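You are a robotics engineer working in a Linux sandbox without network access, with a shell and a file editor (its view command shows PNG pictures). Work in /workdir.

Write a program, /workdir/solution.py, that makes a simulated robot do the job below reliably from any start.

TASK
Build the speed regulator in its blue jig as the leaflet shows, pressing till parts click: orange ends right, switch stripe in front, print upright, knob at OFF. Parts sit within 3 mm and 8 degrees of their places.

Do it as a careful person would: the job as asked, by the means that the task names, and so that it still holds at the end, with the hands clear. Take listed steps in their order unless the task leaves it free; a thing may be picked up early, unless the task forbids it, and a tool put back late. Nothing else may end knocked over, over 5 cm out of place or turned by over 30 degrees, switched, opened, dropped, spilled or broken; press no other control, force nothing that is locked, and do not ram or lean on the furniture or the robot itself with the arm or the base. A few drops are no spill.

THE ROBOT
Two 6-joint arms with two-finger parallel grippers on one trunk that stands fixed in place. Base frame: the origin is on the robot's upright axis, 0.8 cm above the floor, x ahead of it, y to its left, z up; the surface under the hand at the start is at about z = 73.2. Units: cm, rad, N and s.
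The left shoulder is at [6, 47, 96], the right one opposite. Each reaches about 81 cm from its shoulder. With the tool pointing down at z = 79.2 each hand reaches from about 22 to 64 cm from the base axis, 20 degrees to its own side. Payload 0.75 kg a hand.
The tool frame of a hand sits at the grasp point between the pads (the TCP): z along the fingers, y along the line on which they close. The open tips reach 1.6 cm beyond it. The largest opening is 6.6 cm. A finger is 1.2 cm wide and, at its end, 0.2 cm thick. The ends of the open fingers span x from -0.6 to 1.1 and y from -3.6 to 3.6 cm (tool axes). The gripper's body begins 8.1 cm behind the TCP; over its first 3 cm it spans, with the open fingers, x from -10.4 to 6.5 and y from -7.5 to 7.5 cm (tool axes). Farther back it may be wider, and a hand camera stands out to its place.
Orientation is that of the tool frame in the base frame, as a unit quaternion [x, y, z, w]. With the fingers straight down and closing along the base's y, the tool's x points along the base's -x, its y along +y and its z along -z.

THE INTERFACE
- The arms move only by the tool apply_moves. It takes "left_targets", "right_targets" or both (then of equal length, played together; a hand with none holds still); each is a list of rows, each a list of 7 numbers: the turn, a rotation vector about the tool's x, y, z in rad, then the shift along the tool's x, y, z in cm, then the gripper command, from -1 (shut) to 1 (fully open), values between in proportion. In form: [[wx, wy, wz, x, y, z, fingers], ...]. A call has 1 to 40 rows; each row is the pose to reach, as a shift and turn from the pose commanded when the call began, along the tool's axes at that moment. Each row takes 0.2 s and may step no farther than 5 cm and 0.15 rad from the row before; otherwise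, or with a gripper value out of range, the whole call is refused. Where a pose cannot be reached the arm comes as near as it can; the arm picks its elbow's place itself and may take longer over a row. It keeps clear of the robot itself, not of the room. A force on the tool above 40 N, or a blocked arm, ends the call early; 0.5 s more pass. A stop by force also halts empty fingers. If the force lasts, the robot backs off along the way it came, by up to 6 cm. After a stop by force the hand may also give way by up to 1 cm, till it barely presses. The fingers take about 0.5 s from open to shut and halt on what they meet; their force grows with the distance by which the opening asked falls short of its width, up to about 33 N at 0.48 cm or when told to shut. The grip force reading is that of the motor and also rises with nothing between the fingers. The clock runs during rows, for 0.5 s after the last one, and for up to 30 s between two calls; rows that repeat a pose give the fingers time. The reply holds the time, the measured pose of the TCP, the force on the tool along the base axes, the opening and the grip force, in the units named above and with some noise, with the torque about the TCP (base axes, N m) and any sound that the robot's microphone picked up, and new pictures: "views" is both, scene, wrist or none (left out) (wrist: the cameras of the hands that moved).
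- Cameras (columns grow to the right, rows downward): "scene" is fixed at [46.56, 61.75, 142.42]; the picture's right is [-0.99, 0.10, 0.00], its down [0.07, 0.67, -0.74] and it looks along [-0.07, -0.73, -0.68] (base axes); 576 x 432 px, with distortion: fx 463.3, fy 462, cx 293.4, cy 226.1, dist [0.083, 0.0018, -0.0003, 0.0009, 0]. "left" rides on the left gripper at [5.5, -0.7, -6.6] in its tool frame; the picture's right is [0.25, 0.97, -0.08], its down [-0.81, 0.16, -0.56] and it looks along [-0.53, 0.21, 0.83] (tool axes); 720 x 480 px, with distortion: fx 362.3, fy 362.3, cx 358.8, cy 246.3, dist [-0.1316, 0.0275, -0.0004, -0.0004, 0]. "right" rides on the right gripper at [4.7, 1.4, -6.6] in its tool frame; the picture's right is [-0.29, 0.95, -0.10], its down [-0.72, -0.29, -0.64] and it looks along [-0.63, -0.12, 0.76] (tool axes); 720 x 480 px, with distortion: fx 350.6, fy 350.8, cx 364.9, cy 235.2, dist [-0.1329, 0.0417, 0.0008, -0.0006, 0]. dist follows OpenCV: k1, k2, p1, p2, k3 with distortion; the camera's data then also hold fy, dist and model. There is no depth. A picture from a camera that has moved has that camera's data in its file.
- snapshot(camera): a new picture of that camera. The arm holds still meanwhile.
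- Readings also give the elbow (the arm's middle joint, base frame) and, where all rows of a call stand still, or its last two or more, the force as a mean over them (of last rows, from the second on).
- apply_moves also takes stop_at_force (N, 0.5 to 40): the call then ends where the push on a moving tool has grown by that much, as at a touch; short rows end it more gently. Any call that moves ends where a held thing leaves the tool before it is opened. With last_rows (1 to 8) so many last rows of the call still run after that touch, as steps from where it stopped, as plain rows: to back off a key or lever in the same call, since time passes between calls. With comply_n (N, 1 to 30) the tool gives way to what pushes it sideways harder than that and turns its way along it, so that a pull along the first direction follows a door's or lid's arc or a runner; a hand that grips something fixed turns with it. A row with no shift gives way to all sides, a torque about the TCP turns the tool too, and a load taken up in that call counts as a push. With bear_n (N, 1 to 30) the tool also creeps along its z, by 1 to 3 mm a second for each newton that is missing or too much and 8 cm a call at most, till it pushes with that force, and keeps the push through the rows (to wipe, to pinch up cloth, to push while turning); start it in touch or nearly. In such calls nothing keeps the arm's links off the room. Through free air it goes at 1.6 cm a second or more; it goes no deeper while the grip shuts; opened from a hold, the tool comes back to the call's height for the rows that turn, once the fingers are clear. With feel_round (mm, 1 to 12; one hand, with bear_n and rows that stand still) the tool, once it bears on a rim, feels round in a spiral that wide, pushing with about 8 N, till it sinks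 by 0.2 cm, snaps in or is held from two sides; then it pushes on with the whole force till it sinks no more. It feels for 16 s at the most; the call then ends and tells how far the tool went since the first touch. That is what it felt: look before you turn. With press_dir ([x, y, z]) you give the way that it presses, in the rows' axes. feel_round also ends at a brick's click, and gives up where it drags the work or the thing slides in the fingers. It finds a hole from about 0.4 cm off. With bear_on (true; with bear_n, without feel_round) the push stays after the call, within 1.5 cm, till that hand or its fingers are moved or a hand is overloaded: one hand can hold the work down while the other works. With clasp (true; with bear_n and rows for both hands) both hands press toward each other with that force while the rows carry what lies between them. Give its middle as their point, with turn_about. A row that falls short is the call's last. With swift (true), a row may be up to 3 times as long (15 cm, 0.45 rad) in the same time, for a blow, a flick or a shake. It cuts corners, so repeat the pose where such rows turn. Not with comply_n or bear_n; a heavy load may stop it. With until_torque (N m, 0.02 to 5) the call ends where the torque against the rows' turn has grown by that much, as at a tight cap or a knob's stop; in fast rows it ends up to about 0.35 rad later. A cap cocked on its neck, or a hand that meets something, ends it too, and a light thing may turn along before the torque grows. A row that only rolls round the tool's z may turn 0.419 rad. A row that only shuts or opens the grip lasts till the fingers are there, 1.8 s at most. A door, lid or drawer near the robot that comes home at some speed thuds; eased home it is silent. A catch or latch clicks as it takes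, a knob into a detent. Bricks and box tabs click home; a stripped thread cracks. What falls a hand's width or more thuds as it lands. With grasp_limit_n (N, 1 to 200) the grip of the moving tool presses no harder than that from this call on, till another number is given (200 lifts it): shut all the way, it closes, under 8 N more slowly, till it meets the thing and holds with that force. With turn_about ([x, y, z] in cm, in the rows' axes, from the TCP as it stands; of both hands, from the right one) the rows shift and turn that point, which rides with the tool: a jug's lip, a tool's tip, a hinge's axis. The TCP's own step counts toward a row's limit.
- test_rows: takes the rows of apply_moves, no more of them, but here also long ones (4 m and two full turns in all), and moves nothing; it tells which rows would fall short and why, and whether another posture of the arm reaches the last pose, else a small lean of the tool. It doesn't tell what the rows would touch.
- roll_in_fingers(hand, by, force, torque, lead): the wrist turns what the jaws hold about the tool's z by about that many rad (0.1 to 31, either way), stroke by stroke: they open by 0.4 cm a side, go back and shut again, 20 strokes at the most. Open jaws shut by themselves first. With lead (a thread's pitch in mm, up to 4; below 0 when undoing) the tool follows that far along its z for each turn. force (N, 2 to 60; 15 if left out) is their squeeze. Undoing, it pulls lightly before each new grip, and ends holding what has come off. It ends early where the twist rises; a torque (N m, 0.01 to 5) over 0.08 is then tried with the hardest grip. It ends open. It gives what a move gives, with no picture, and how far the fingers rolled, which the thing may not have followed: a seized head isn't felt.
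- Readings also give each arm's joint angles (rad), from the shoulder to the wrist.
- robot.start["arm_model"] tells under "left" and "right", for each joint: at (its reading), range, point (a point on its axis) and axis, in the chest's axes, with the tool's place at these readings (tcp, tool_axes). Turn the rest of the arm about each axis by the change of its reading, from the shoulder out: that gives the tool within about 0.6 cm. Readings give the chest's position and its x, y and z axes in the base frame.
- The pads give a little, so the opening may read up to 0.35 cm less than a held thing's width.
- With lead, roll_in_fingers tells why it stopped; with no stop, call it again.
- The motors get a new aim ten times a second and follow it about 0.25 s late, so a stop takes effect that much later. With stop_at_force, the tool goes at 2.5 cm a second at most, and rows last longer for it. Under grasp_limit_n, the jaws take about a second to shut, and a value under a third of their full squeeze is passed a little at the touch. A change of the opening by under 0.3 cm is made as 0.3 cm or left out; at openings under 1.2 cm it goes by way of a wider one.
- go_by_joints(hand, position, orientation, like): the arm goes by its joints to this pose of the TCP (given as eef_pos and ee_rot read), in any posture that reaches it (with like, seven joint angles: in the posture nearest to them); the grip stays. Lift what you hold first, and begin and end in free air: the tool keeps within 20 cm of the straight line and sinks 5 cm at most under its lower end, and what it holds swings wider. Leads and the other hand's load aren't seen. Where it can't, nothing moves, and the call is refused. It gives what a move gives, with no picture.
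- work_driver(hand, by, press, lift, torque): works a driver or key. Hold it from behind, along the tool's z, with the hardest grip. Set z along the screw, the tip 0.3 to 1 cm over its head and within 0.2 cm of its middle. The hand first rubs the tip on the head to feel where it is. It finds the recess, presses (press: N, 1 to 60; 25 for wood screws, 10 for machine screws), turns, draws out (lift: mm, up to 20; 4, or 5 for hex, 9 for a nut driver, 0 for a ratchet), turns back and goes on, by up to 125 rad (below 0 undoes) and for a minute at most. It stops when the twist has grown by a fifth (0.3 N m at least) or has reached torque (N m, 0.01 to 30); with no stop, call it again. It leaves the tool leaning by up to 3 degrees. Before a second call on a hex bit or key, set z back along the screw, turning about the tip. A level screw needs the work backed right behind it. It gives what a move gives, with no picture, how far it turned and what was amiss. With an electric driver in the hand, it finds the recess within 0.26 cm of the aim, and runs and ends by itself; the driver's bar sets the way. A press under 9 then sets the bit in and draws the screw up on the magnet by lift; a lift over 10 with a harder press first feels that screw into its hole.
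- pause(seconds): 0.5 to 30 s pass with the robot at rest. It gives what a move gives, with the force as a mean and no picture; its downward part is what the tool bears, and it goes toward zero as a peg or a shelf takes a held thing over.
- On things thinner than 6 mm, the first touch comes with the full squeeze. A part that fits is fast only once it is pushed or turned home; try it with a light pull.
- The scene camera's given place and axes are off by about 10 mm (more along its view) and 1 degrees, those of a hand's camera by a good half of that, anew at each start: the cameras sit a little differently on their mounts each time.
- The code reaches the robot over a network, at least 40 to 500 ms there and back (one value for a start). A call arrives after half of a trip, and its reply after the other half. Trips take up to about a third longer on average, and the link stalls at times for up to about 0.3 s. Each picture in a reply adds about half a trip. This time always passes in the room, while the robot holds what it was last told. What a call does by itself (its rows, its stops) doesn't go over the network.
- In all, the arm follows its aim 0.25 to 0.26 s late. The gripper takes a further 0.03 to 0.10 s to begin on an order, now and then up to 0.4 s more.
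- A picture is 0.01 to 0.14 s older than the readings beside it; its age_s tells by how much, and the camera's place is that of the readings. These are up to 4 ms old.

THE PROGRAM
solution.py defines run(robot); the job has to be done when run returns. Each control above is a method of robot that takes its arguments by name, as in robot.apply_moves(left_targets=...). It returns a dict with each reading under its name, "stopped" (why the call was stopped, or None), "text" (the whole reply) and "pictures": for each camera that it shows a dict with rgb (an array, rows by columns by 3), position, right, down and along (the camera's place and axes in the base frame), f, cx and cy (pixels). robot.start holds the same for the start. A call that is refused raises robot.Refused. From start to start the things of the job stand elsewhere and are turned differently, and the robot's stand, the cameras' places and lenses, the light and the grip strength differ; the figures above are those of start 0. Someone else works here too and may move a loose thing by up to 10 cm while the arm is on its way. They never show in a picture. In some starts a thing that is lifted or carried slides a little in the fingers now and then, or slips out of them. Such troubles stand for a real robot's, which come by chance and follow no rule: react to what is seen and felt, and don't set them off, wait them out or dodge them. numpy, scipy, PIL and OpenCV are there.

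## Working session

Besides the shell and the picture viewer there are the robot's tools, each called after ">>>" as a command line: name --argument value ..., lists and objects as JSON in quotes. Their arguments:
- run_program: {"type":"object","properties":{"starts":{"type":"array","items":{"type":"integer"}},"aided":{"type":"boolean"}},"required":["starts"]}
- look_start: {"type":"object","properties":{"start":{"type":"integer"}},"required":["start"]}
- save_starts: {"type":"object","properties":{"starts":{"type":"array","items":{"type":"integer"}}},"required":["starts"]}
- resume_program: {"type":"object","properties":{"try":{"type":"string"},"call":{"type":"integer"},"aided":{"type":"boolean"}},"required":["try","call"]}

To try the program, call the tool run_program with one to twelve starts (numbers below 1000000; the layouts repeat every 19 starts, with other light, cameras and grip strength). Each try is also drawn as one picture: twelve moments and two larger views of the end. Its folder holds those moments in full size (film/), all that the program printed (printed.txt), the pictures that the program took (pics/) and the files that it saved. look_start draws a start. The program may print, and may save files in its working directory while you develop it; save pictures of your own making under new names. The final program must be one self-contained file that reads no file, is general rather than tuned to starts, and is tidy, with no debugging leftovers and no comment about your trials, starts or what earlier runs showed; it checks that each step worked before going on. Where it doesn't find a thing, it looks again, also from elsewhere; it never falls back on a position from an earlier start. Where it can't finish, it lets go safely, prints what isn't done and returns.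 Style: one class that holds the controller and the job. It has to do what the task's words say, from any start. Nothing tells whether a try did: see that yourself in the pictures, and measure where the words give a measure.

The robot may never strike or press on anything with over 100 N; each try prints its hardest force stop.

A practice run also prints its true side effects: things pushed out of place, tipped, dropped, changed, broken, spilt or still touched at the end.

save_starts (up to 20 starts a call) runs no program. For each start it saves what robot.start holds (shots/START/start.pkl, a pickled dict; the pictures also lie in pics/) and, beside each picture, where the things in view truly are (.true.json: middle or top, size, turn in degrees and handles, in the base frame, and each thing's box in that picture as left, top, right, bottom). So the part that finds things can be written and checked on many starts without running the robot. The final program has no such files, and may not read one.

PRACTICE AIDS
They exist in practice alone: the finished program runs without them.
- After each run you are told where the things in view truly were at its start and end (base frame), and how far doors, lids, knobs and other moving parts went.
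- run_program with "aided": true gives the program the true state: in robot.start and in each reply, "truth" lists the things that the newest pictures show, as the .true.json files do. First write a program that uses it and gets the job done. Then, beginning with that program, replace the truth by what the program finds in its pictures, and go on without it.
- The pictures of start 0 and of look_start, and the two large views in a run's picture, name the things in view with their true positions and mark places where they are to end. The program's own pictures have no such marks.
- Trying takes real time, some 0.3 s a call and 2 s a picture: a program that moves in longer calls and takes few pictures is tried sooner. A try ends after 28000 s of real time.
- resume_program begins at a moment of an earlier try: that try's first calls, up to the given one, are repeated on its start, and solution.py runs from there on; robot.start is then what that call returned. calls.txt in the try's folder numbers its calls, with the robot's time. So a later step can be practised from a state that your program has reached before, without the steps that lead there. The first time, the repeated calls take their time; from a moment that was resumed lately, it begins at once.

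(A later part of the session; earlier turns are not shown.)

```bash
cd /workdir && ls && wc -l src/* dev/* && cat build.sh
```

```text
build.sh
dev
pics
runs
shots
solution.py
src
start0
    76 src/a_geom.py
    69 src/b_solid.py
   127 src/c_parts.py
   254 src/d_vision.py
    99 src/e_arm.py
   184 src/f_find.py
    56 src/g_plan.py
    13 src/l_consts.py
    25 src/m_class.py
    85 src/n_map.py
   135 src/o_move.py
   149 src/p_see.py
    61 src/q_plan.py
   129 src/r_job.py
     2 src/z_run.py
    58 dev/base.py
    42 dev/col.py
    47 dev/ctl.py
    20 dev/ctl0.py
    49 dev/dbg.py
    31 dev/det.py
    47 dev/eng.py
    44 dev/eng2.py
    45 dev/expl.py
    48 dev/fing.pkl
    34 dev/fing.py
     1 dev/he_005_start1.npy
     1 dev/he_005_start12.npy
     1 dev/he_005_start16.npy
     1 dev/he_005_start2.npy
     1 dev/he_005_start9.npy
    15 dev/jc.py
     0 dev/jigs.json
    22 dev/jigs.py
   587 dev/kin.pkl
    22 dev/kin.py
    38 dev/kinfit.py
    11 dev/lay.py
     1 dev/laytab.py
    23 dev/lg.py
    10 dev/mklay.py
    88 dev/mod.py
    10 dev/mont.py
     0 dev/par.json
     9 dev/pl.py
     8 dev/pose_backplate.pkl
     2 dev/pose_blue.pkl
     4 dev/pose_board.pkl
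     4 dev/pose_cover.pkl
     8 dev/pose_jig.pkl
    10 dev/pose_knob.pkl
     4 dev/pose_red.pkl
     5 dev/pose_switch.pkl
     3 dev/pose_yellow.pkl
    15 dev/rec.py
    12 dev/t.py
    10 dev/x_survey.py
  2855 total
#!/bin/bash
# build.sh [dev-file ...]: concatenates src and the given dev pieces into solution.py
cd /workdir; cat src/*.py > solution.py
for f in "$@"; do cat dev/$f.py >> solution.py; done
python3 -m py_compile solution.py && wc -l solution.py; rm -rf __pycache__
```

```bash
cd /workdir && cat src/a_geom.py src/b_solid.py src/c_parts.py
```

```text
import itertools
from types import SimpleNamespace as Record

import cv2
import numpy as np
from scipy.spatial.transform import Rotation

# ---------------------------------------------------------------- poses (4 x 4, cm)

UP = np.array([0.0, 0.0, 1.0])


def pose(turn=(0, 0, 0), shift=(0, 0, 0)):
    T = np.eye(4)
    T[:3, :3] = cv2.Rodrigues(np.array(turn, float))[0]
    T[:3, 3] = shift
    return T


def slide(x=0.0, y=0.0, z=0.0):
    return pose(shift=(x, y, z))


def spin(x=0.0, y=0.0, z=0.0):
    return pose(turn=(x, y, z))


def inv(T):
    U = np.eye(4)
    U[:3, :3] = T[:3, :3].T
    U[:3, 3] = -U[:3, :3] @ T[:3, 3]
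    return U


def to_pose(six):
    return pose(six[:3], six[3:6])


def to_six(T):
    return np.concatenate([cv2.Rodrigues(T[:3, :3])[0][:, 0], T[:3, 3]])


def carry(T, points):
    return np.asarray(points, float) @ T[:3, :3].T + T[:3, 3]


def norm(v):
    return np.sqrt(np.sum(np.square(v), axis=-1))


def unit(v):
    return v / np.maximum(norm(v), 1e-12)[..., None]


def yaw_of(T):
    return np.arctan2(T[1, 0] - T[0, 1], T[0, 0] + T[1, 1])


def tilt_of(T):
    return np.arccos(np.clip(T[2, 2], -1, 1))


def adjoint(T):
    """Maps a small motion in the frame T to the same motion in T's parent frame."""
    A = np.zeros((6, 6))
    A[:3, :3] = A[3:, 3:] = T[:3, :3]
    x, y, z = T[:3, 3]
    A[3:, :3] = np.array([[0, -z, y], [z, 0, -x], [-y, x, 0]]) @ T[:3, :3]
    return A


def certainty(turn, shift):
    """Information matrix of a pose known to these standard deviations (rad, cm)."""
    return np.diag(np.concatenate([np.ones(3) * turn, np.ones(3) * shift]) ** -2.0)


# ---------------------------------------------------------------- solids

def loft(rings, colour, rounding=0.0, lines="all"):
    """Convex solid through rings of corners; lines tells which edges to look for: all, rim or none."""
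    rings = np.array(rings, float)
    m, n = rings.shape[:2]
    corners = rings.reshape(-1, 3)
    faces = [list(range(n)), list(range((m - 1) * n, m * n))]
    edges = []
    for j, i in itertools.product(range(m), range(n)):
        a, b = j * n + i, j * n + (i + 1) % n
        edges.append((a, b, 2 + a - n if j else 0, 2 + a if j < m - 1 else 1))
        if j < m - 1:
            faces.append([a, b, b + n, a + n])
            edges.append((b, b + n, 2 + a, 2 + b))
    planes = []
    for face in faces:
        p = corners[face]
        normal = unit(np.cross(p, np.roll(p, -1, 0)).sum(0))
        normal *= np.sign(normal @ (p.mean(0) - corners.mean(0)))
        planes.append([*normal, normal @ p.mean(0)])
    return Record(corners=corners, edges=np.array(edges), planes=np.array(planes),
                  colour=colour, rounding=rounding, lines=lines)


def ring(x, y, half_x, half_y, z):
    return [(x + i * half_x, y + j * half_y, z) for i, j in ((-1, -1), (1, -1), (1, 1), (-1, 1))]


def block(x, y, half_x, half_y, low, high, colour, bevel=(0, 0, 0), **style):
    """A box; bevel cuts (x, y) off its top on the side that the sign names, down to that depth."""
    cut_x, cut_y, depth = bevel
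    rings = [ring(x, y, half_x, half_y, low), ring(x, y, half_x, half_y, high - depth)]
    if depth:
        rings.append(ring(x - cut_x / 2, y - cut_y / 2, half_x - abs(cut_x) / 2, half_y - abs(cut_y) / 2, high))
    return loft(rings, colour, **style)


def drum(x, y, profile, colour, sides=24, **style):
    a = np.arange(sides) * 2 * np.pi / sides
    return loft([np.stack([x + r * np.cos(a), y + r * np.sin(a), 0 * a + z], 1) for r, z in profile],
                colour, **style)


def shape(solids):
    """Joins solids into one rigid shape with common corner, face and edge tables."""
    corner_at = np.cumsum([0] + [len(s.corners) for s in solids])
    face_at = np.cumsum([0] + [len(s.planes) for s in solids])
    lined = [k for k, s in enumerate(solids) if s.lines != "none"]
    return Record(
        solids=solids, corner_at=corner_at, face_at=face_at,
        corners=np.vstack([s.corners for s in solids]),
        planes=np.vstack([s.planes for s in solids]),
        colours=np.vstack([np.tile(s.colour, (len(s.planes), 1)) for s in solids]).astype(float),
        edges=np.vstack([solids[k].edges + np.repeat([corner_at[k], face_at[k]], 2) for k in lined]),
        creases=np.concatenate([np.full(len(solids[k].edges), solids[k].lines == "all") for k in lined]),
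        rounding=np.concatenate([np.full(len(solids[k].edges), solids[k].rounding) for k in lined]))


def placed(T, solids):
    """The same solids, moved by T."""
    moved = []
    for s in solids:
        normals = s.planes[:, :3] @ T[:3, :3].T
        planes = np.column_stack([normals, s.planes[:, 3] + normals @ T[:3, 3]])
        moved.append(Record(**{**vars(s), "corners": carry(T, s.corners), "planes": planes}))
    return moved


# ---------------------------------------------------------------- the jig, the parts and the hand
# A part's frame: x toward the orange end, y toward the far side, z up from its foot.

TABLE, DARK, WHITE, GREY = (113, 157, 146), (66, 70, 74), (212, 213, 215), (128, 139, 146)
ORANGE, YELLOW, RED, BLUE = (215, 125, 68), (219, 196, 72), (188, 84, 88), (66, 110, 181)
JIG_BLUE, GREEN, BRASS, STEEL = (80, 127, 178), (68, 116, 82), (152, 137, 76), (172, 190, 182)
IVORY, BLACK = (248, 249, 238), (45, 45, 45)
SIDES = (-1, 1)
RACK_HEIGHT = 1.2                       # a flat part may lie on a rack
TIP = np.array([0.32, 0.0, 1.6])        # middle of the fingers' ends in the tool frame


def mark(x, y, half_x, half_y, z, colour, lines="none"):
    return block(x, y, half_x, half_y, z, z + 0.02, colour, lines=lines)


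def finger_section(side, opening, z):
    k = (TIP[2] - z) / 4
    front, back = 0.82 + 0.8 * k, -0.187 - 1.422 * k
    inner, outer = side * (opening / 2 + 0.01 + 0.389 * k), side * (opening / 2 + 0.17 + 1.747 * k)
    return [(front, inner, z), (front, outer, z), (back, outer, z), (back, inner, z)]


def fingers(opening):
    blades = [loft([finger_section(s, opening, z) for z in (-6, TIP[2])], BLACK, lines="rim") for s in SIDES]
    roots = [block(0, s * (opening / 2 + 3.6), 1.8, 1.9, -7, -3, BLACK, lines="none") for s in SIDES]
    return shape(blades + roots)


def jig_solids():
    solids = [block(0, 0, 8, 4.6, 0, 1, JIG_BLUE, rounding=0.2), mark(7, 0, 0.6, 1.2, 1, ORANGE, "all")]
    for i in SIDES:
        solids.append(block(5.555 * i, 0, 0.305, 2, 1, 1.7, WHITE, (-0.15 * i, 0, 0.23)))
        for j in SIDES:
            solids.append(block(4 * i, 3.155 * j, 0.8, 0.305, 1, 1.7, WHITE, (0, -0.15 * j, 0.23)))
            solids.append(drum(7.1 * i, 3.6 * j, [(0.45, 1), (0.45, 1.25)], STEEL, 6, lines="none"))
    return solids


def backplate_solids():
    solids = [block(0, 0, 5.2, 2.8, 0, 0.55, DARK, lines="rim"), mark(5.05, 0, 0.13, 1.6, 1.02, ORANGE, "all")]
    for i in SIDES:
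        solids.append(block(4.89 * i, 0, 0.31, 2.8, 0.55, 1.02, DARK))
        solids.append(block(0, 2.54 * i, 4.58, 0.26, 0.55, 1.02, DARK))
        solids.append(block(4.72 * i, 0, 0.143, 1.6, 1.02, 1.55, ORANGE if i > 0 else DARK, (0.135 * i, 0, 0.27)))
        solids += [block(3.41 * i, 2.375 * j, 0.7, 0.097, 1.02, 1.55, DARK, (0, 0.12 * j, 0.27)) for j in SIDES]
    return solids + [drum(x, 1.73, [(0.195, 0.55), (0.195, 1.14), (0.1, 1.26)], WHITE, 12, lines="rim")
                     for x in (-3, 1.2)]


def board_solids():
    solids = [block(0, 0, 4.45, 2.15, 0, 0.2, GREEN), block(3.8, 0, 0.5, 1.1, 0.2, 1.79, ORANGE, rounding=0.08)]
    solids += [drum(x, 1.725, [(0.26, 0.2), (0.26, 0.202)], DARK, 12) for x in (-3, 1.2)]
    for i in SIDES:
        solids.append(drum(3.8, 0.55 * i, [(0.3, 1.79), (0.3, 1.9)], STEEL, 6, lines="none"))
        for x, half, colour in ((-3.7, 0.39, YELLOW), (-2.3, 0.49, RED), (0, 1.04, WHITE), (2.2, 0.59, BLUE)):
            solids.append(block(x + i * (half + 0.085), 0, 0.085, 1.21, 0.2, 0.6, colour, (-0.075 * i, 0, 0.145)))
            solids.append(block(x, 1.125 * i, half, 0.085, 0.2, 0.6, colour, (0, -0.075 * i, 0.145)))
    return solids


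def capacitor_solids(half, height, colour, ink):
    return [block(0, 0, half, 1, 0, height, colour, rounding=0.07), mark(0, 0, 0.6 * half, 0.42, height, ink)]


def switch_solids():
    return [block(0, 0, 1, 1, 0, 1.62, GREY, rounding=0.17), mark(0, -0.76, 0.69, 0.18, 1.62, WHITE, "all"),
            drum(0, 0, [(0.49, 1.62), (0.49, 2.2)], BRASS, 16),
            drum(0, 0, [(0.29, 2.2), (0.29, 3.83), (0.22, 4)], STEEL, 16, lines="rim")]


def cover_solids():
    ink = (190, 190, 185)
    digits = [mark(x, y, 0.2, 0.28, 2.38, ink) for x, y in ((-1.5, 1.5), (0, 2.13), (1.5, 1.5), (2.13, 0))]
    words = [mark(-2.55, 0, 0.7, 0.22, 2.38, (212, 185, 180)), mark(-3.6, -1.95, 1.07, 0.17, 2.38, ink),
             mark(3.8, -1.95, 0.75, 0.28, 2.38, ink)]
    return [block(0, 0, 5.2, 2.8, 0, 2.38, IVORY), drum(0, 0, [(0.6, 2.38), (0.6, 2.385)], DARK, 20), *digits, *words]


def knob_solids():
    return [drum(0, 0, [(1.4, 0), (1.4, 1.7)], DARK, 48), mark(-0.83, 0, 0.62, 0.147, 1.7, WHITE, "all")]


def grip(heading, width, height, floor, x=0.0):
    """A way to hold a part: heading of the closing line, middle of the hold, lowest place for a finger."""
    return Record(axis=spin(z=heading)[:3, 0], width=width, middle=np.array([x, 0.0, height]), floor=floor)


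def kind(name, solids, turns=2, either_way=False, **fitting):
    """A kind of thing; turns tells in how many headings its outline is the same.

    A part goes on the thing named base, with its foot at seat. Coming from above it meets the
    guides when it is entry above that, and it is pressed home at the point push."""
    form = shape(solids)
    size = np.ptp(solids[0].corners, axis=0)
    return Record(name=name, form=form, turns=turns, either_way=either_way, size=size,
                  height=form.corners[:, 2].max(), radius=norm(form.corners[:, :2]).max(),
                  small=size.max() < 4, **fitting)


def capacitor(name, half, height, x, colour, ink):
    return kind(name + " capacitor", capacitor_solids(half, height, colour, ink), either_way=True,
                base="board", seat=slide(x, 0, 0.2), entry=0.4, push=(0, 0, height),
                grips=[grip(np.pi / 2, 2.0, 0.65 * height, 0.58), grip(0, 2 * half, height - 0.3, height - 0.8)])


# The leaflet leans back from its foot line, which is its x axis.
LEAFLET = shape([loft([ring(0, 9.7, 21, 9.7, 0), ring(0, 13.6, 21, 0.3, 26.5)], WHITE, lines="rim")])
RACK = shape([block(0, 0, 7.5, 1.3, -1.2, -0.1, GREY)])
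JIG = kind("jig", jig_solids())
PARTS = [
    kind("backplate", backplate_solids(), base="jig", seat=slide(z=1), entry=0.7, push=(0, 0, 0.55),
         grips=[grip(np.pi / 2, 5.6, 0.6, 0.2)]),
    kind("board", board_solids(), base="backplate", seat=slide(z=0.55), entry=1.0, push=(0, 0, 0.2),
         grips=[grip(np.pi / 2, 2.2, 1.1, 0.6, x=3.8)]),
    capacitor("yellow", 0.35, 1.5, -3.7, YELLOW, (185, 165, 62)),
    capacitor("red", 0.45, 1.7, -2.3, RED, (203, 128, 130)),
    capacitor("blue", 0.55, 1.9, 2.2, BLUE, (112, 142, 196)),
    kind("switch", switch_solids(), turns=4, base="board", seat=slide(z=0.2), entry=0.4, push=(0, 0, 4),
         grips=[grip(np.pi / 2, 2.0, 1.05, 0.6), grip(0, 2.0, 1.05, 0.6)]),
    kind("cover", cover_solids(), base="backplate", seat=slide(z=1.02), entry=0.55, push=(1.3, 0, 2.38),
         grips=[grip(np.pi / 2, 5.6, 1.4, 0.7)]),
    kind("knob", knob_solids(), turns=36, base="switch", seat=slide(z=2.8), entry=1.2, push=(0, 0, 1.7),
         grips=[grip(k * np.pi / 12, 2.8, 0.95, 0.35) for k in range(12)]),
]
```

```bash
cd /workdir && cat src/d_vision.py src/e_arm.py
```

```text
# ---------------------------------------------------------------- fitting shapes to pictures

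# Log colour as brightness and two hue axes; shading is less certain than hue, so it counts less.
TONE_AXES = np.array([[0.33, 0.34, 0.33], [0.9, -0.9, 0.0], [0.5, 0.5, -1.0]], np.float32)


def tone(rgb):
    return np.log(np.asarray(rgb, np.float32) + 25) @ TONE_AXES.T


def as_view(picture):
    rgb = np.asarray(picture["rgb"])[..., :3].astype(np.float32)
    given = np.eye(4)
    given[:3, :3] = Rotation.from_matrix(
        np.array([picture["right"], picture["down"], picture["along"]]).T).as_matrix()
    given[:3, 3] = picture["position"]
    view = Record(rgb=rgb, given=given, blurred={}, size=np.array(rgb.shape[1::-1]),
                  f=np.array([picture["f"], picture.get("fy", picture["f"])]),
                  centre=np.array([picture["cx"], picture["cy"]]),
                  dist=np.array(picture.get("dist", np.zeros(5)), float))
    view.ground = table_tone(view)
    return view


def blurred(view, sigma):
    if sigma not in view.blurred:
        view.blurred[sigma] = cv2.GaussianBlur(view.rgb, (0, 0), sigma)
    return view.blurred[sigma]


def pixels(view, rays):
    """Pixels of rays (x / z, y / z in the camera's frame)."""
    k1, k2, p1, p2, k3 = view.dist
    x, y = rays[..., 0], rays[..., 1]
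    r = np.minimum(x * x + y * y, 3.0)
    return np.stack([x * k + 2 * p1 * x * y + p2 * (r + 2 * x * x),
                     y * k + p1 * (r + 2 * y * y) + 2 * p2 * x * y], -1) * view.f + view.centre


def rays_at(view, uv):
    uv = np.asarray(uv, float)
    rays = (uv - view.centre) / view.f
    for _ in range(12):
        rays = rays + (uv - pixels(view, rays)) / view.f
    return rays


def rays_to(points):
    return points[..., :2] / np.maximum(points[..., 2:], 0.05)


def in_picture(view, rays, margin=3):
    uv = pixels(view, rays)
    return ((uv > margin) & (uv < view.size - 1 - margin)).all(-1)


def colours_at(view, rays, sigma=0.5):
    uv = pixels(view, rays).astype(np.float32)
    flat = uv.reshape(len(uv), -1, 2)
    return cv2.remap(blurred(view, sigma), flat, None, cv2.INTER_LINEAR,
                     borderMode=cv2.BORDER_REPLICATE).reshape(*uv.shape[:-1], 3)


def smooth_terms(rays):
    x, y = rays[..., 0], rays[..., 1]
    return np.stack([1 + 0 * x, x, y, x * x, x * y, y * y], -1).astype(np.float32)


def table_tone(view):
    """The bare table's tone, which varies smoothly over a picture, as factors of smooth_terms."""
    rays = rays_at(view, np.stack(np.meshgrid(*(np.arange(6, n, 12) for n in view.size)), -1))
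    tones, terms = tone(colours_at(view, rays, 2.0)).reshape(-1, 3), smooth_terms(rays).reshape(-1, 6)
    factors = np.zeros((6, 3), np.float32)
    factors[0] = tone(TABLE)
    factors[0] = np.median([factors[0], *tones[(np.abs(tones - factors[0]) < (0.45, 0.16, 0.25)).all(1)]], axis=0)
    tones, level, factors = tones - factors[0], factors, 0 * factors
    for reach in (0.25, 0.18, 0.12, 0.1):
        bare = norm((tones - terms @ factors) * (1, 2, 2)) < reach
        factors = np.linalg.solve(terms[bare].T @ terms[bare] + 3 * np.eye(6), terms[bare].T @ tones[bare])
    return np.float32(level + factors)


def cast(rays, bodies):
    """The first body and face that each ray meets; bodies are (shape, pose in the camera)."""
    depth = np.full(len(rays), np.inf)
    owner, face = np.full(len(rays), -1), np.zeros(len(rays), int)
    x, y = rays.T
    lines = np.stack([x, y, np.ones(len(rays))])
    for b, (form, T) in enumerate(bodies):
        normals = form.planes[:, :3] @ T[:3, :3].T
        offsets = form.planes[:, 3] + normals @ T[:3, 3]
        seen = rays_to(carry(T, form.corners))
        low = np.minimum.reduceat(seen, form.corner_at[:-1])
        high = np.maximum.reduceat(seen, form.corner_at[:-1])
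        near = (x >= low[:, :1]) & (x <= high[:, :1]) & (y >= low[:, 1:]) & (y <= high[:, 1:])
        for k in np.flatnonzero(near.any(1)):
            i = np.flatnonzero(near[k])
            own = slice(form.face_at[k], form.face_at[k + 1])
            slope = normals[own] @ lines[:, i] + 1e-15
            t = offsets[own, None] / slope
            entries = np.where(slope < 0, t, -np.inf)
            enter = entries.max(0)
            hit = (enter < np.where(slope > 0, t, np.inf).min(0)) & (enter > 0) & (enter < depth[i])
            i = i[hit]
            depth[i], owner[i], face[i] = enter[hit], b, own.start + entries[:, hit].argmax(0)
    return owner, face


def shades(owner, face, bodies, up, ground):
    """Expected colour of what rays meet: faces look the darker the less they face upward."""
    colour = np.tile(np.array(ground, float), (len(owner), 1))
    for b, (form, T) in enumerate(bodies):
        f = face[owner == b]
        aside = 1 - np.maximum(form.planes[f, :3] @ (T[:3, :3].T @ up), -0.2)
        colour[owner == b] = form.colours[f] * (1 - aside[:, None] * (0.42, 0.39, 0.43))
    return colour


def outline(view, form, T, others=(), spacing=3.0, most=900):
    """Points on the visible edges of a shape, with the colour step expected across each."""
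    f = view.f[0]
    eye = inv(T)[:3, 3]
    normals = form.planes[:, :3]
    facing = normals @ eye > form.planes[:, 3]
    a, b, left, right = form.edges.T
    creased = form.creases & ((normals[left] * normals[right]).sum(1) < 0.88)
    rim = facing[left] != facing[right]
    ahead = carry(T, form.corners)
    seen = rays_to(ahead)
    length = norm(seen[a] - seen[b]) * f * (rim | (creased & facing[left]))
    length *= np.minimum(ahead[a, 2], ahead[b, 2]) > 0.5
    total = np.cumsum(length)
    spacing = max(spacing, total[-1] / (2 * most))
    marks = np.arange(spacing / 2, total[-1], spacing)
    e = np.searchsorted(total, marks)
    back = (total[e] - marks) / length[e]
    za, zb = ahead[a[e], 2], ahead[b[e], 2]
    back = back * zb / (back * zb + (1 - back) * za)
    span = form.corners[b[e]] - form.corners[a[e]]
    points = form.corners[b[e]] - back[:, None] * span
    sheer = unit(np.cross(points - eye, span))
    across = unit((sheer @ T[:3, :3].T)[:, :2])
    rays = rays_to(carry(T, points))
    bodies = [(form, T), *others]
    probes = np.array([-0.3, 0.3, -1.3, 1.3, -4.0, 4.0]) / f
    owner, face = cast((rays + probes[:, None, None] * across).reshape(-1, 2), bodies)
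    tones = tone(shades(owner, face, bodies, view.up, TABLE)).reshape(6, -1, 3)
    owner, face = owner.reshape(6, -1), face.reshape(6, -1)
    step = (tones[1] + 2 * tones[3] - tones[0] - 2 * tones[2]) / 3
    own = (owner[:2] == 0) & ((face[:2] == left[e]) | (face[:2] == right[e]))
    wide = (face[0] == face[4]) & (face[1] == face[5])
    vague = own.all(0) & wide & (norm(step) < 0.15)
    grazed = ((owner[4] > 0) & (owner[4] != owner[0])) | ((owner[5] > 0) & (owner[5] != owner[1]))
    keep = own.any(0) & ~grazed & (vague | (norm(step) >= 0.15)) & in_picture(view, rays)
    step[vague] = (0.2, 0, 0)
    corner = normals[left[e]] + normals[right[e]]
    out = np.where(rim[e, None], sheer * np.sign((sheer * corner).sum(1))[:, None], unit(corner))
    points = points + form.rounding[e, None] * (out - corner)
    return Record(points=points[keep], across=across[keep], step=step[keep], vague=vague[keep],
                  edge=e[keep], back=back[keep], bend=(out - corner)[keep], spacing=spacing,
                  wide=(owner[4] != owner[5])[keep] | wide[keep])


def likeness(seen, step, vague):
    """How well colour steps that are seen agree with the expected ones, from 0 to 1."""
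    size = norm(step)[:, None]
    along = np.einsum("nkc,nc->nk", seen, step) / size
    along = np.where(vague[:, None], np.abs(along), np.maximum(along, 0))
    return (along / (norm(seen) + 0.02)) ** 3 * np.minimum(along / (0.4 * size), 1)


def edge_offsets(view, line, rays, reach):
    """For each outline point: how far (px) the best matching edge lies across it, and how good it is."""
    pitch = 0.5 if reach <= 4 else 1.0 if reach <= 10 else 2.0
    half = int(reach / pitch) + 3
    t = np.arange(-half, half + 1) * pitch
    along = line.across[:, ::-1] * (1, -1)
    grid = (t[:, None, None] * line.across[:, None, None]
            + np.array([-1.2, 0, 1.2])[:, None] * along[:, None, None])
    rgb = colours_at(view, rays[:, None, None] + grid / view.f[0], pitch).mean(2)
    tones = tone(rgb)
    wide = np.pad(tones, ((0, 0), (1, 1), (0, 0)), "edge")
    quality = likeness(wide[:, 6:] - wide[:, :-6], line.step, line.vague)[:, 1:-1]
    slope = norm(rgb[:, 4:] - rgb[:, :-4])
    before, here, after = slope[:, :-2], slope[:, 1:-1], slope[:, 2:]
    quality = quality * ((here >= before) & (here > after))
    t = t[3:-3]
    best = (quality * np.sqrt(here) * np.exp(-(t / reach) ** 2)).argmax(1)
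    i = np.arange(len(rays)), best
    nudge = 0.5 * (after[i] - before[i]) / np.maximum(2 * here[i] - before[i] - after[i], 1e-6)
    return t[best] + np.clip(nudge, -0.5, 0.5) * pitch, quality[i]


def edge_errors(view, line, T, targets):
    """Distances (px) of outline points from their edges, and their change with a motion of the shape."""
    ahead = carry(T, line.points)
    rays = rays_to(ahead)
    pull = np.column_stack([line.across, -(line.across * rays).sum(1)]) * view.f[0] / ahead[:, 2:]
    pull = pull @ T[:3, :3]
    return ((rays - targets) * line.across).sum(1) * view.f[0], np.hstack([np.cross(line.points, pull), pull])


def refine(view, form, T, prior, others=(), reaches=(8, 5, 3, 2, 2), anchor=None):
    """Fits a shape's pose in the camera to the picture's edges, starting from T.

    prior is the information matrix of the belief that the pose is anchor (T if left out).
    The result holds the pose, the picture's own information and the share of edges found."""
    anchor = T if anchor is None else anchor
    fit = Record(T=T, info=np.zeros((6, 6)), push=np.zeros(6), score=0.0, length=0.0)
    line = drawn = None
    for reach in reaches:
        if line is None or np.abs(rays_to(carry(T, line.points)) - drawn).max() * view.f[0] > 1.5:
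            line = outline(view, form, T, others, most=900 if reach <= 4 else 400)
            drawn = rays_to(carry(T, line.points))
        if len(line.points) < 8:
            return Record(T=T, info=np.zeros((6, 6)), push=np.zeros(6), score=0.0, length=0.0)
        rays = rays_to(carry(T, line.points))
        offsets, quality = edge_offsets(view, line, rays, reach)
        targets = rays + offsets[:, None] * line.across / view.f[0]
        trust = quality / (0.25 + 0.06 * np.bincount(line.edge)[line.edge]) * np.where(line.vague, 0.15, 1)
        for width in np.maximum(reach * np.array([0.8, 0.5, 0.3, 0.25]), 0.9):
            errors, J = edge_errors(view, line, T, targets)
            weights = trust / (1 + (errors / width) ** 2) ** 2 / width ** 2
            fit.info, fit.push = J.T @ (weights[:, None] * J), J.T @ (weights * errors)
            change = -np.linalg.solve(fit.info + prior, fit.push + prior @ to_six(inv(anchor) @ T))
            T = T @ to_pose(change)
            fit.push = fit.push + fit.info @ change
        found = np.minimum(quality * 1.5, 1) * np.exp(-(errors / 1.5) ** 2)
        fit.T, fit.length, fit.line, fit.targets, fit.weights = T, len(found) * line.spacing, line, targets, weights
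        fit.score = float(np.average(found, weights=np.minimum(norm(line.step), 0.6)))
    return fit


def shifts(view, form, T, reach, others=(), count=2):
    """The best few placements of a shape within reach (px) of T in the picture, as (score, pose)."""
    line = outline(view, form, T, others, most=160)
    if len(line.points) < 8:
        return []
    extent = np.ptp(rays_to(carry(T, line.points)), axis=0).max() * view.f[0]
    pitch = 1.0 if extent < 40 and reach < 15 else 2.0 if extent < 130 and reach < 50 else 4.0
    ticks = np.arange(-int(reach / pitch), int(reach / pitch) + 1) * pitch / view.f[0]
    moves = np.stack(np.meshgrid(ticks, ticks), -1).reshape(-1, 2)
    rays = rays_to(carry(T, line.points))[:, None] + moves
    side = line.across[:, None] * (0.5 + pitch) / view.f[0]
    seen = tone(colours_at(view, rays + side, pitch / 2)) - tone(colours_at(view, rays - side, pitch / 2))
    scores = np.average(likeness(seen, line.step, line.vague), axis=0,
                        weights=np.minimum(norm(line.step), 0.6) * (0.3 + line.wide))
    table = scores.reshape(len(ticks), -1)
    peaks = np.flatnonzero(table == cv2.dilate(table, np.ones((5, 5))))
    depth = carry(T, line.points)[:, 2].mean()
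    return [(scores[k], slide(*moves[k] * depth) @ T) for k in peaks[np.argsort(-scores[peaks])[:count]]]


# ---------------------------------------------------------------- arm geometry

JOINTS = [0, 1, 3, 4, 5, 6]             # the readings list a seventh joint that is fixed
LINK_MASSES = np.array([0.0, 0.79, 0.32, 0.41, 0.12, 0.6])
STIFFNESS = np.array([160, 265, 380, 50, 100, 50.0])            # N m / rad
FRICTION = np.array([2.5, 6.8, 7.5, 3.5, 4.5, 4.0]) / 1000      # rad
LOAD_FRICTION = np.array([0, 1.8, 0, 0, 0, 0]) / 1000           # rad / N m
DROOP = np.array([0, 2.2, 1.0, 0, 8.0, 0]) / 1000               # rad / N m


def arm_geometry(start, hand):
    model = start["arm_model"][hand]
    points = np.array(model["point"]) + (0, 0, round(start["chest position"][2], 1))
    low, high = np.array(model["range"])[JOINTS].T
    return Record(shoulder=points[1], side=np.sign(model["axis"][0][2]), low=low, high=high,
                  upper=np.hypot(30, 6), crook=np.arctan2(6, 30), fore=30.0,
                  hand=norm(np.subtract(model["tcp"], model["point"][5])))


def forward(geo, q):
    """The tool's pose, and a point on and the direction of each joint's axis."""
    s = geo.side
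    links = (geo.shoulder, (0, 0, 0), (0, 0, geo.upper), (geo.fore, 0, 0), (0, 0, 0), (0, 0, 0))
    turns = (s * q[0], q[1] + geo.crook, q[2] - geo.crook - np.pi / 2, s * q[3], q[4], s * q[5])
    R, at = np.eye(3), np.zeros(3)
    points, axes = np.zeros((6, 3)), np.zeros((6, 3))
    for j, (k, sign) in enumerate(((2, s), (1, 1), (1, 1), (0, s), (1, 1), (0, s))):
        points[j] = at = at + R @ links[j]
        axes[j] = sign * R[:, k]
        u, v, c, d = (k + 1) % 3, (k + 2) % 3, np.cos(turns[j]), np.sin(turns[j])
        R[:, u], R[:, v] = c * R[:, u] + d * R[:, v], c * R[:, v] - d * R[:, u]
    T = np.eye(4)
    T[:3] = np.column_stack([-R[:, 2], R[:, 1], R[:, 0], at + geo.hand * R[:, 0]])
    return T, points, axes


def backward(geo, T):
    """Joint angles for one tool pose or a stack of them (elbow up, wrist bent down)."""
    s = geo.side
    x, y, z = (T[..., :3, k] for k in range(3))
    wrist = T[..., :3, 3] - geo.hand * z - geo.shoulder
    d = np.clip(norm(wrist), 5, geo.upper + geo.fore)
    heading = np.arctan2(wrist[..., 1], wrist[..., 0])
    slant = np.arctan2(norm(wrist[..., :2]), wrist[..., 2])
    upper = slant - np.arccos(np.clip((geo.upper ** 2 + d * d - geo.fore ** 2) / (2 * geo.upper * d), -1, 1))
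    fore = slant + np.arccos(np.clip((geo.fore ** 2 + d * d - geo.upper ** 2) / (2 * geo.fore * d), -1, 1))
    e1 = np.stack([np.sin(fore) * np.cos(heading), np.sin(fore) * np.sin(heading), np.cos(fore)], -1)
    e2 = np.stack([-np.sin(heading), np.cos(heading), 0 * heading], -1)
    e3 = np.cross(e1, e2)
    return np.stack([s * heading, upper - geo.crook, fore - upper + geo.crook,
                     s * np.arctan2((z * e2).sum(-1), -(z * e3).sum(-1)),
                     np.arccos(np.clip((z * e1).sum(-1), -1, 1)),
                     s * np.arctan2((y * e1).sum(-1), -(x * e1).sum(-1))], -1)


def weight_torques(T, points, axes):
    """Torque (N m) that the arm's own weight puts on each joint."""
    centres = np.array([points[0], 0.33 * points[1] + 0.67 * points[2], 0.65 * points[2] + 0.35 * points[3],
                        0.17 * points[2] + 0.83 * points[3], *carry(T, [(0, 0, -15.3), (-1, 0, -9)])])
    moments = np.cumsum((LINK_MASSES[:, None] * centres)[::-1], 0)[::-1]
    moments -= np.cumsum(LINK_MASSES[::-1])[::-1, None] * points
    return -0.0981 * (axes[:, 0] * moments[:, 1] - axes[:, 1] * moments[:, 0])


def read_joints(geo, reply, hand):
    """Joint angles, sharpened beyond their rounding by the readings of the tool and the elbow."""
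    q = np.array(reply[hand + "_joint angles"])[JOINTS]
    T, points, axes = forward(geo, q)
    turn = Rotation.from_quat(reply[hand + "_ee_rot"]) * Rotation.from_matrix(T[:3, :3].T)
    elbow = np.cross(axes, points[2] - points).T * (1, 1, 0, 0, 0, 0)
    A = np.vstack([np.eye(6) / 1e-3, np.cross(axes, T[:3, 3] - points).T / 0.005, elbow / 0.012, axes.T / 7e-4])
    b = np.concatenate([np.zeros(6), (reply[hand + "_eef_pos"] - T[:3, 3]) / 0.005,
                        (reply[hand + "_elbow"] - points[2]) / 0.012, turn.as_rotvec() / 7e-4])
    return q + np.linalg.lstsq(A, b, rcond=None)[0]


def trailing(geo, q, way):
    """By how much each joint's aim has to lead it, from its weight and its friction, when it goes that way."""
    torques = weight_torques(*forward(geo, q))
    return way * (FRICTION + LOAD_FRICTION * np.abs(torques)) - DROOP * torques


def joint_room(geo, q):
    """The least distance (rad) of the joints from their stops and from a straight elbow or wrist."""
    low = np.maximum(geo.low, (-9, -9, 0.35, -2, 0.2, -9))
    high = np.minimum(geo.high, (9, 9, 2.6, 2, 2.1, 9))
    return np.minimum(q - low, high - q).min(-1) - 0.02


def joint_steps(geo, start, end):
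    """Joint angles up to end, in steps that a row may take."""
    for count in itertools.count(1):
        steps = [start + (end - start) * k / count for k in range(count + 1)]
        poses = [forward(geo, q)[0] for q in steps]
        changes = np.array([to_six(inv(a) @ b) for a, b in zip(poses, poses[1:])])
        if norm(changes[:, :3]).max() < 0.14 and norm(changes[:, 3:]).max() < 4.5:
            return steps[1:]
```

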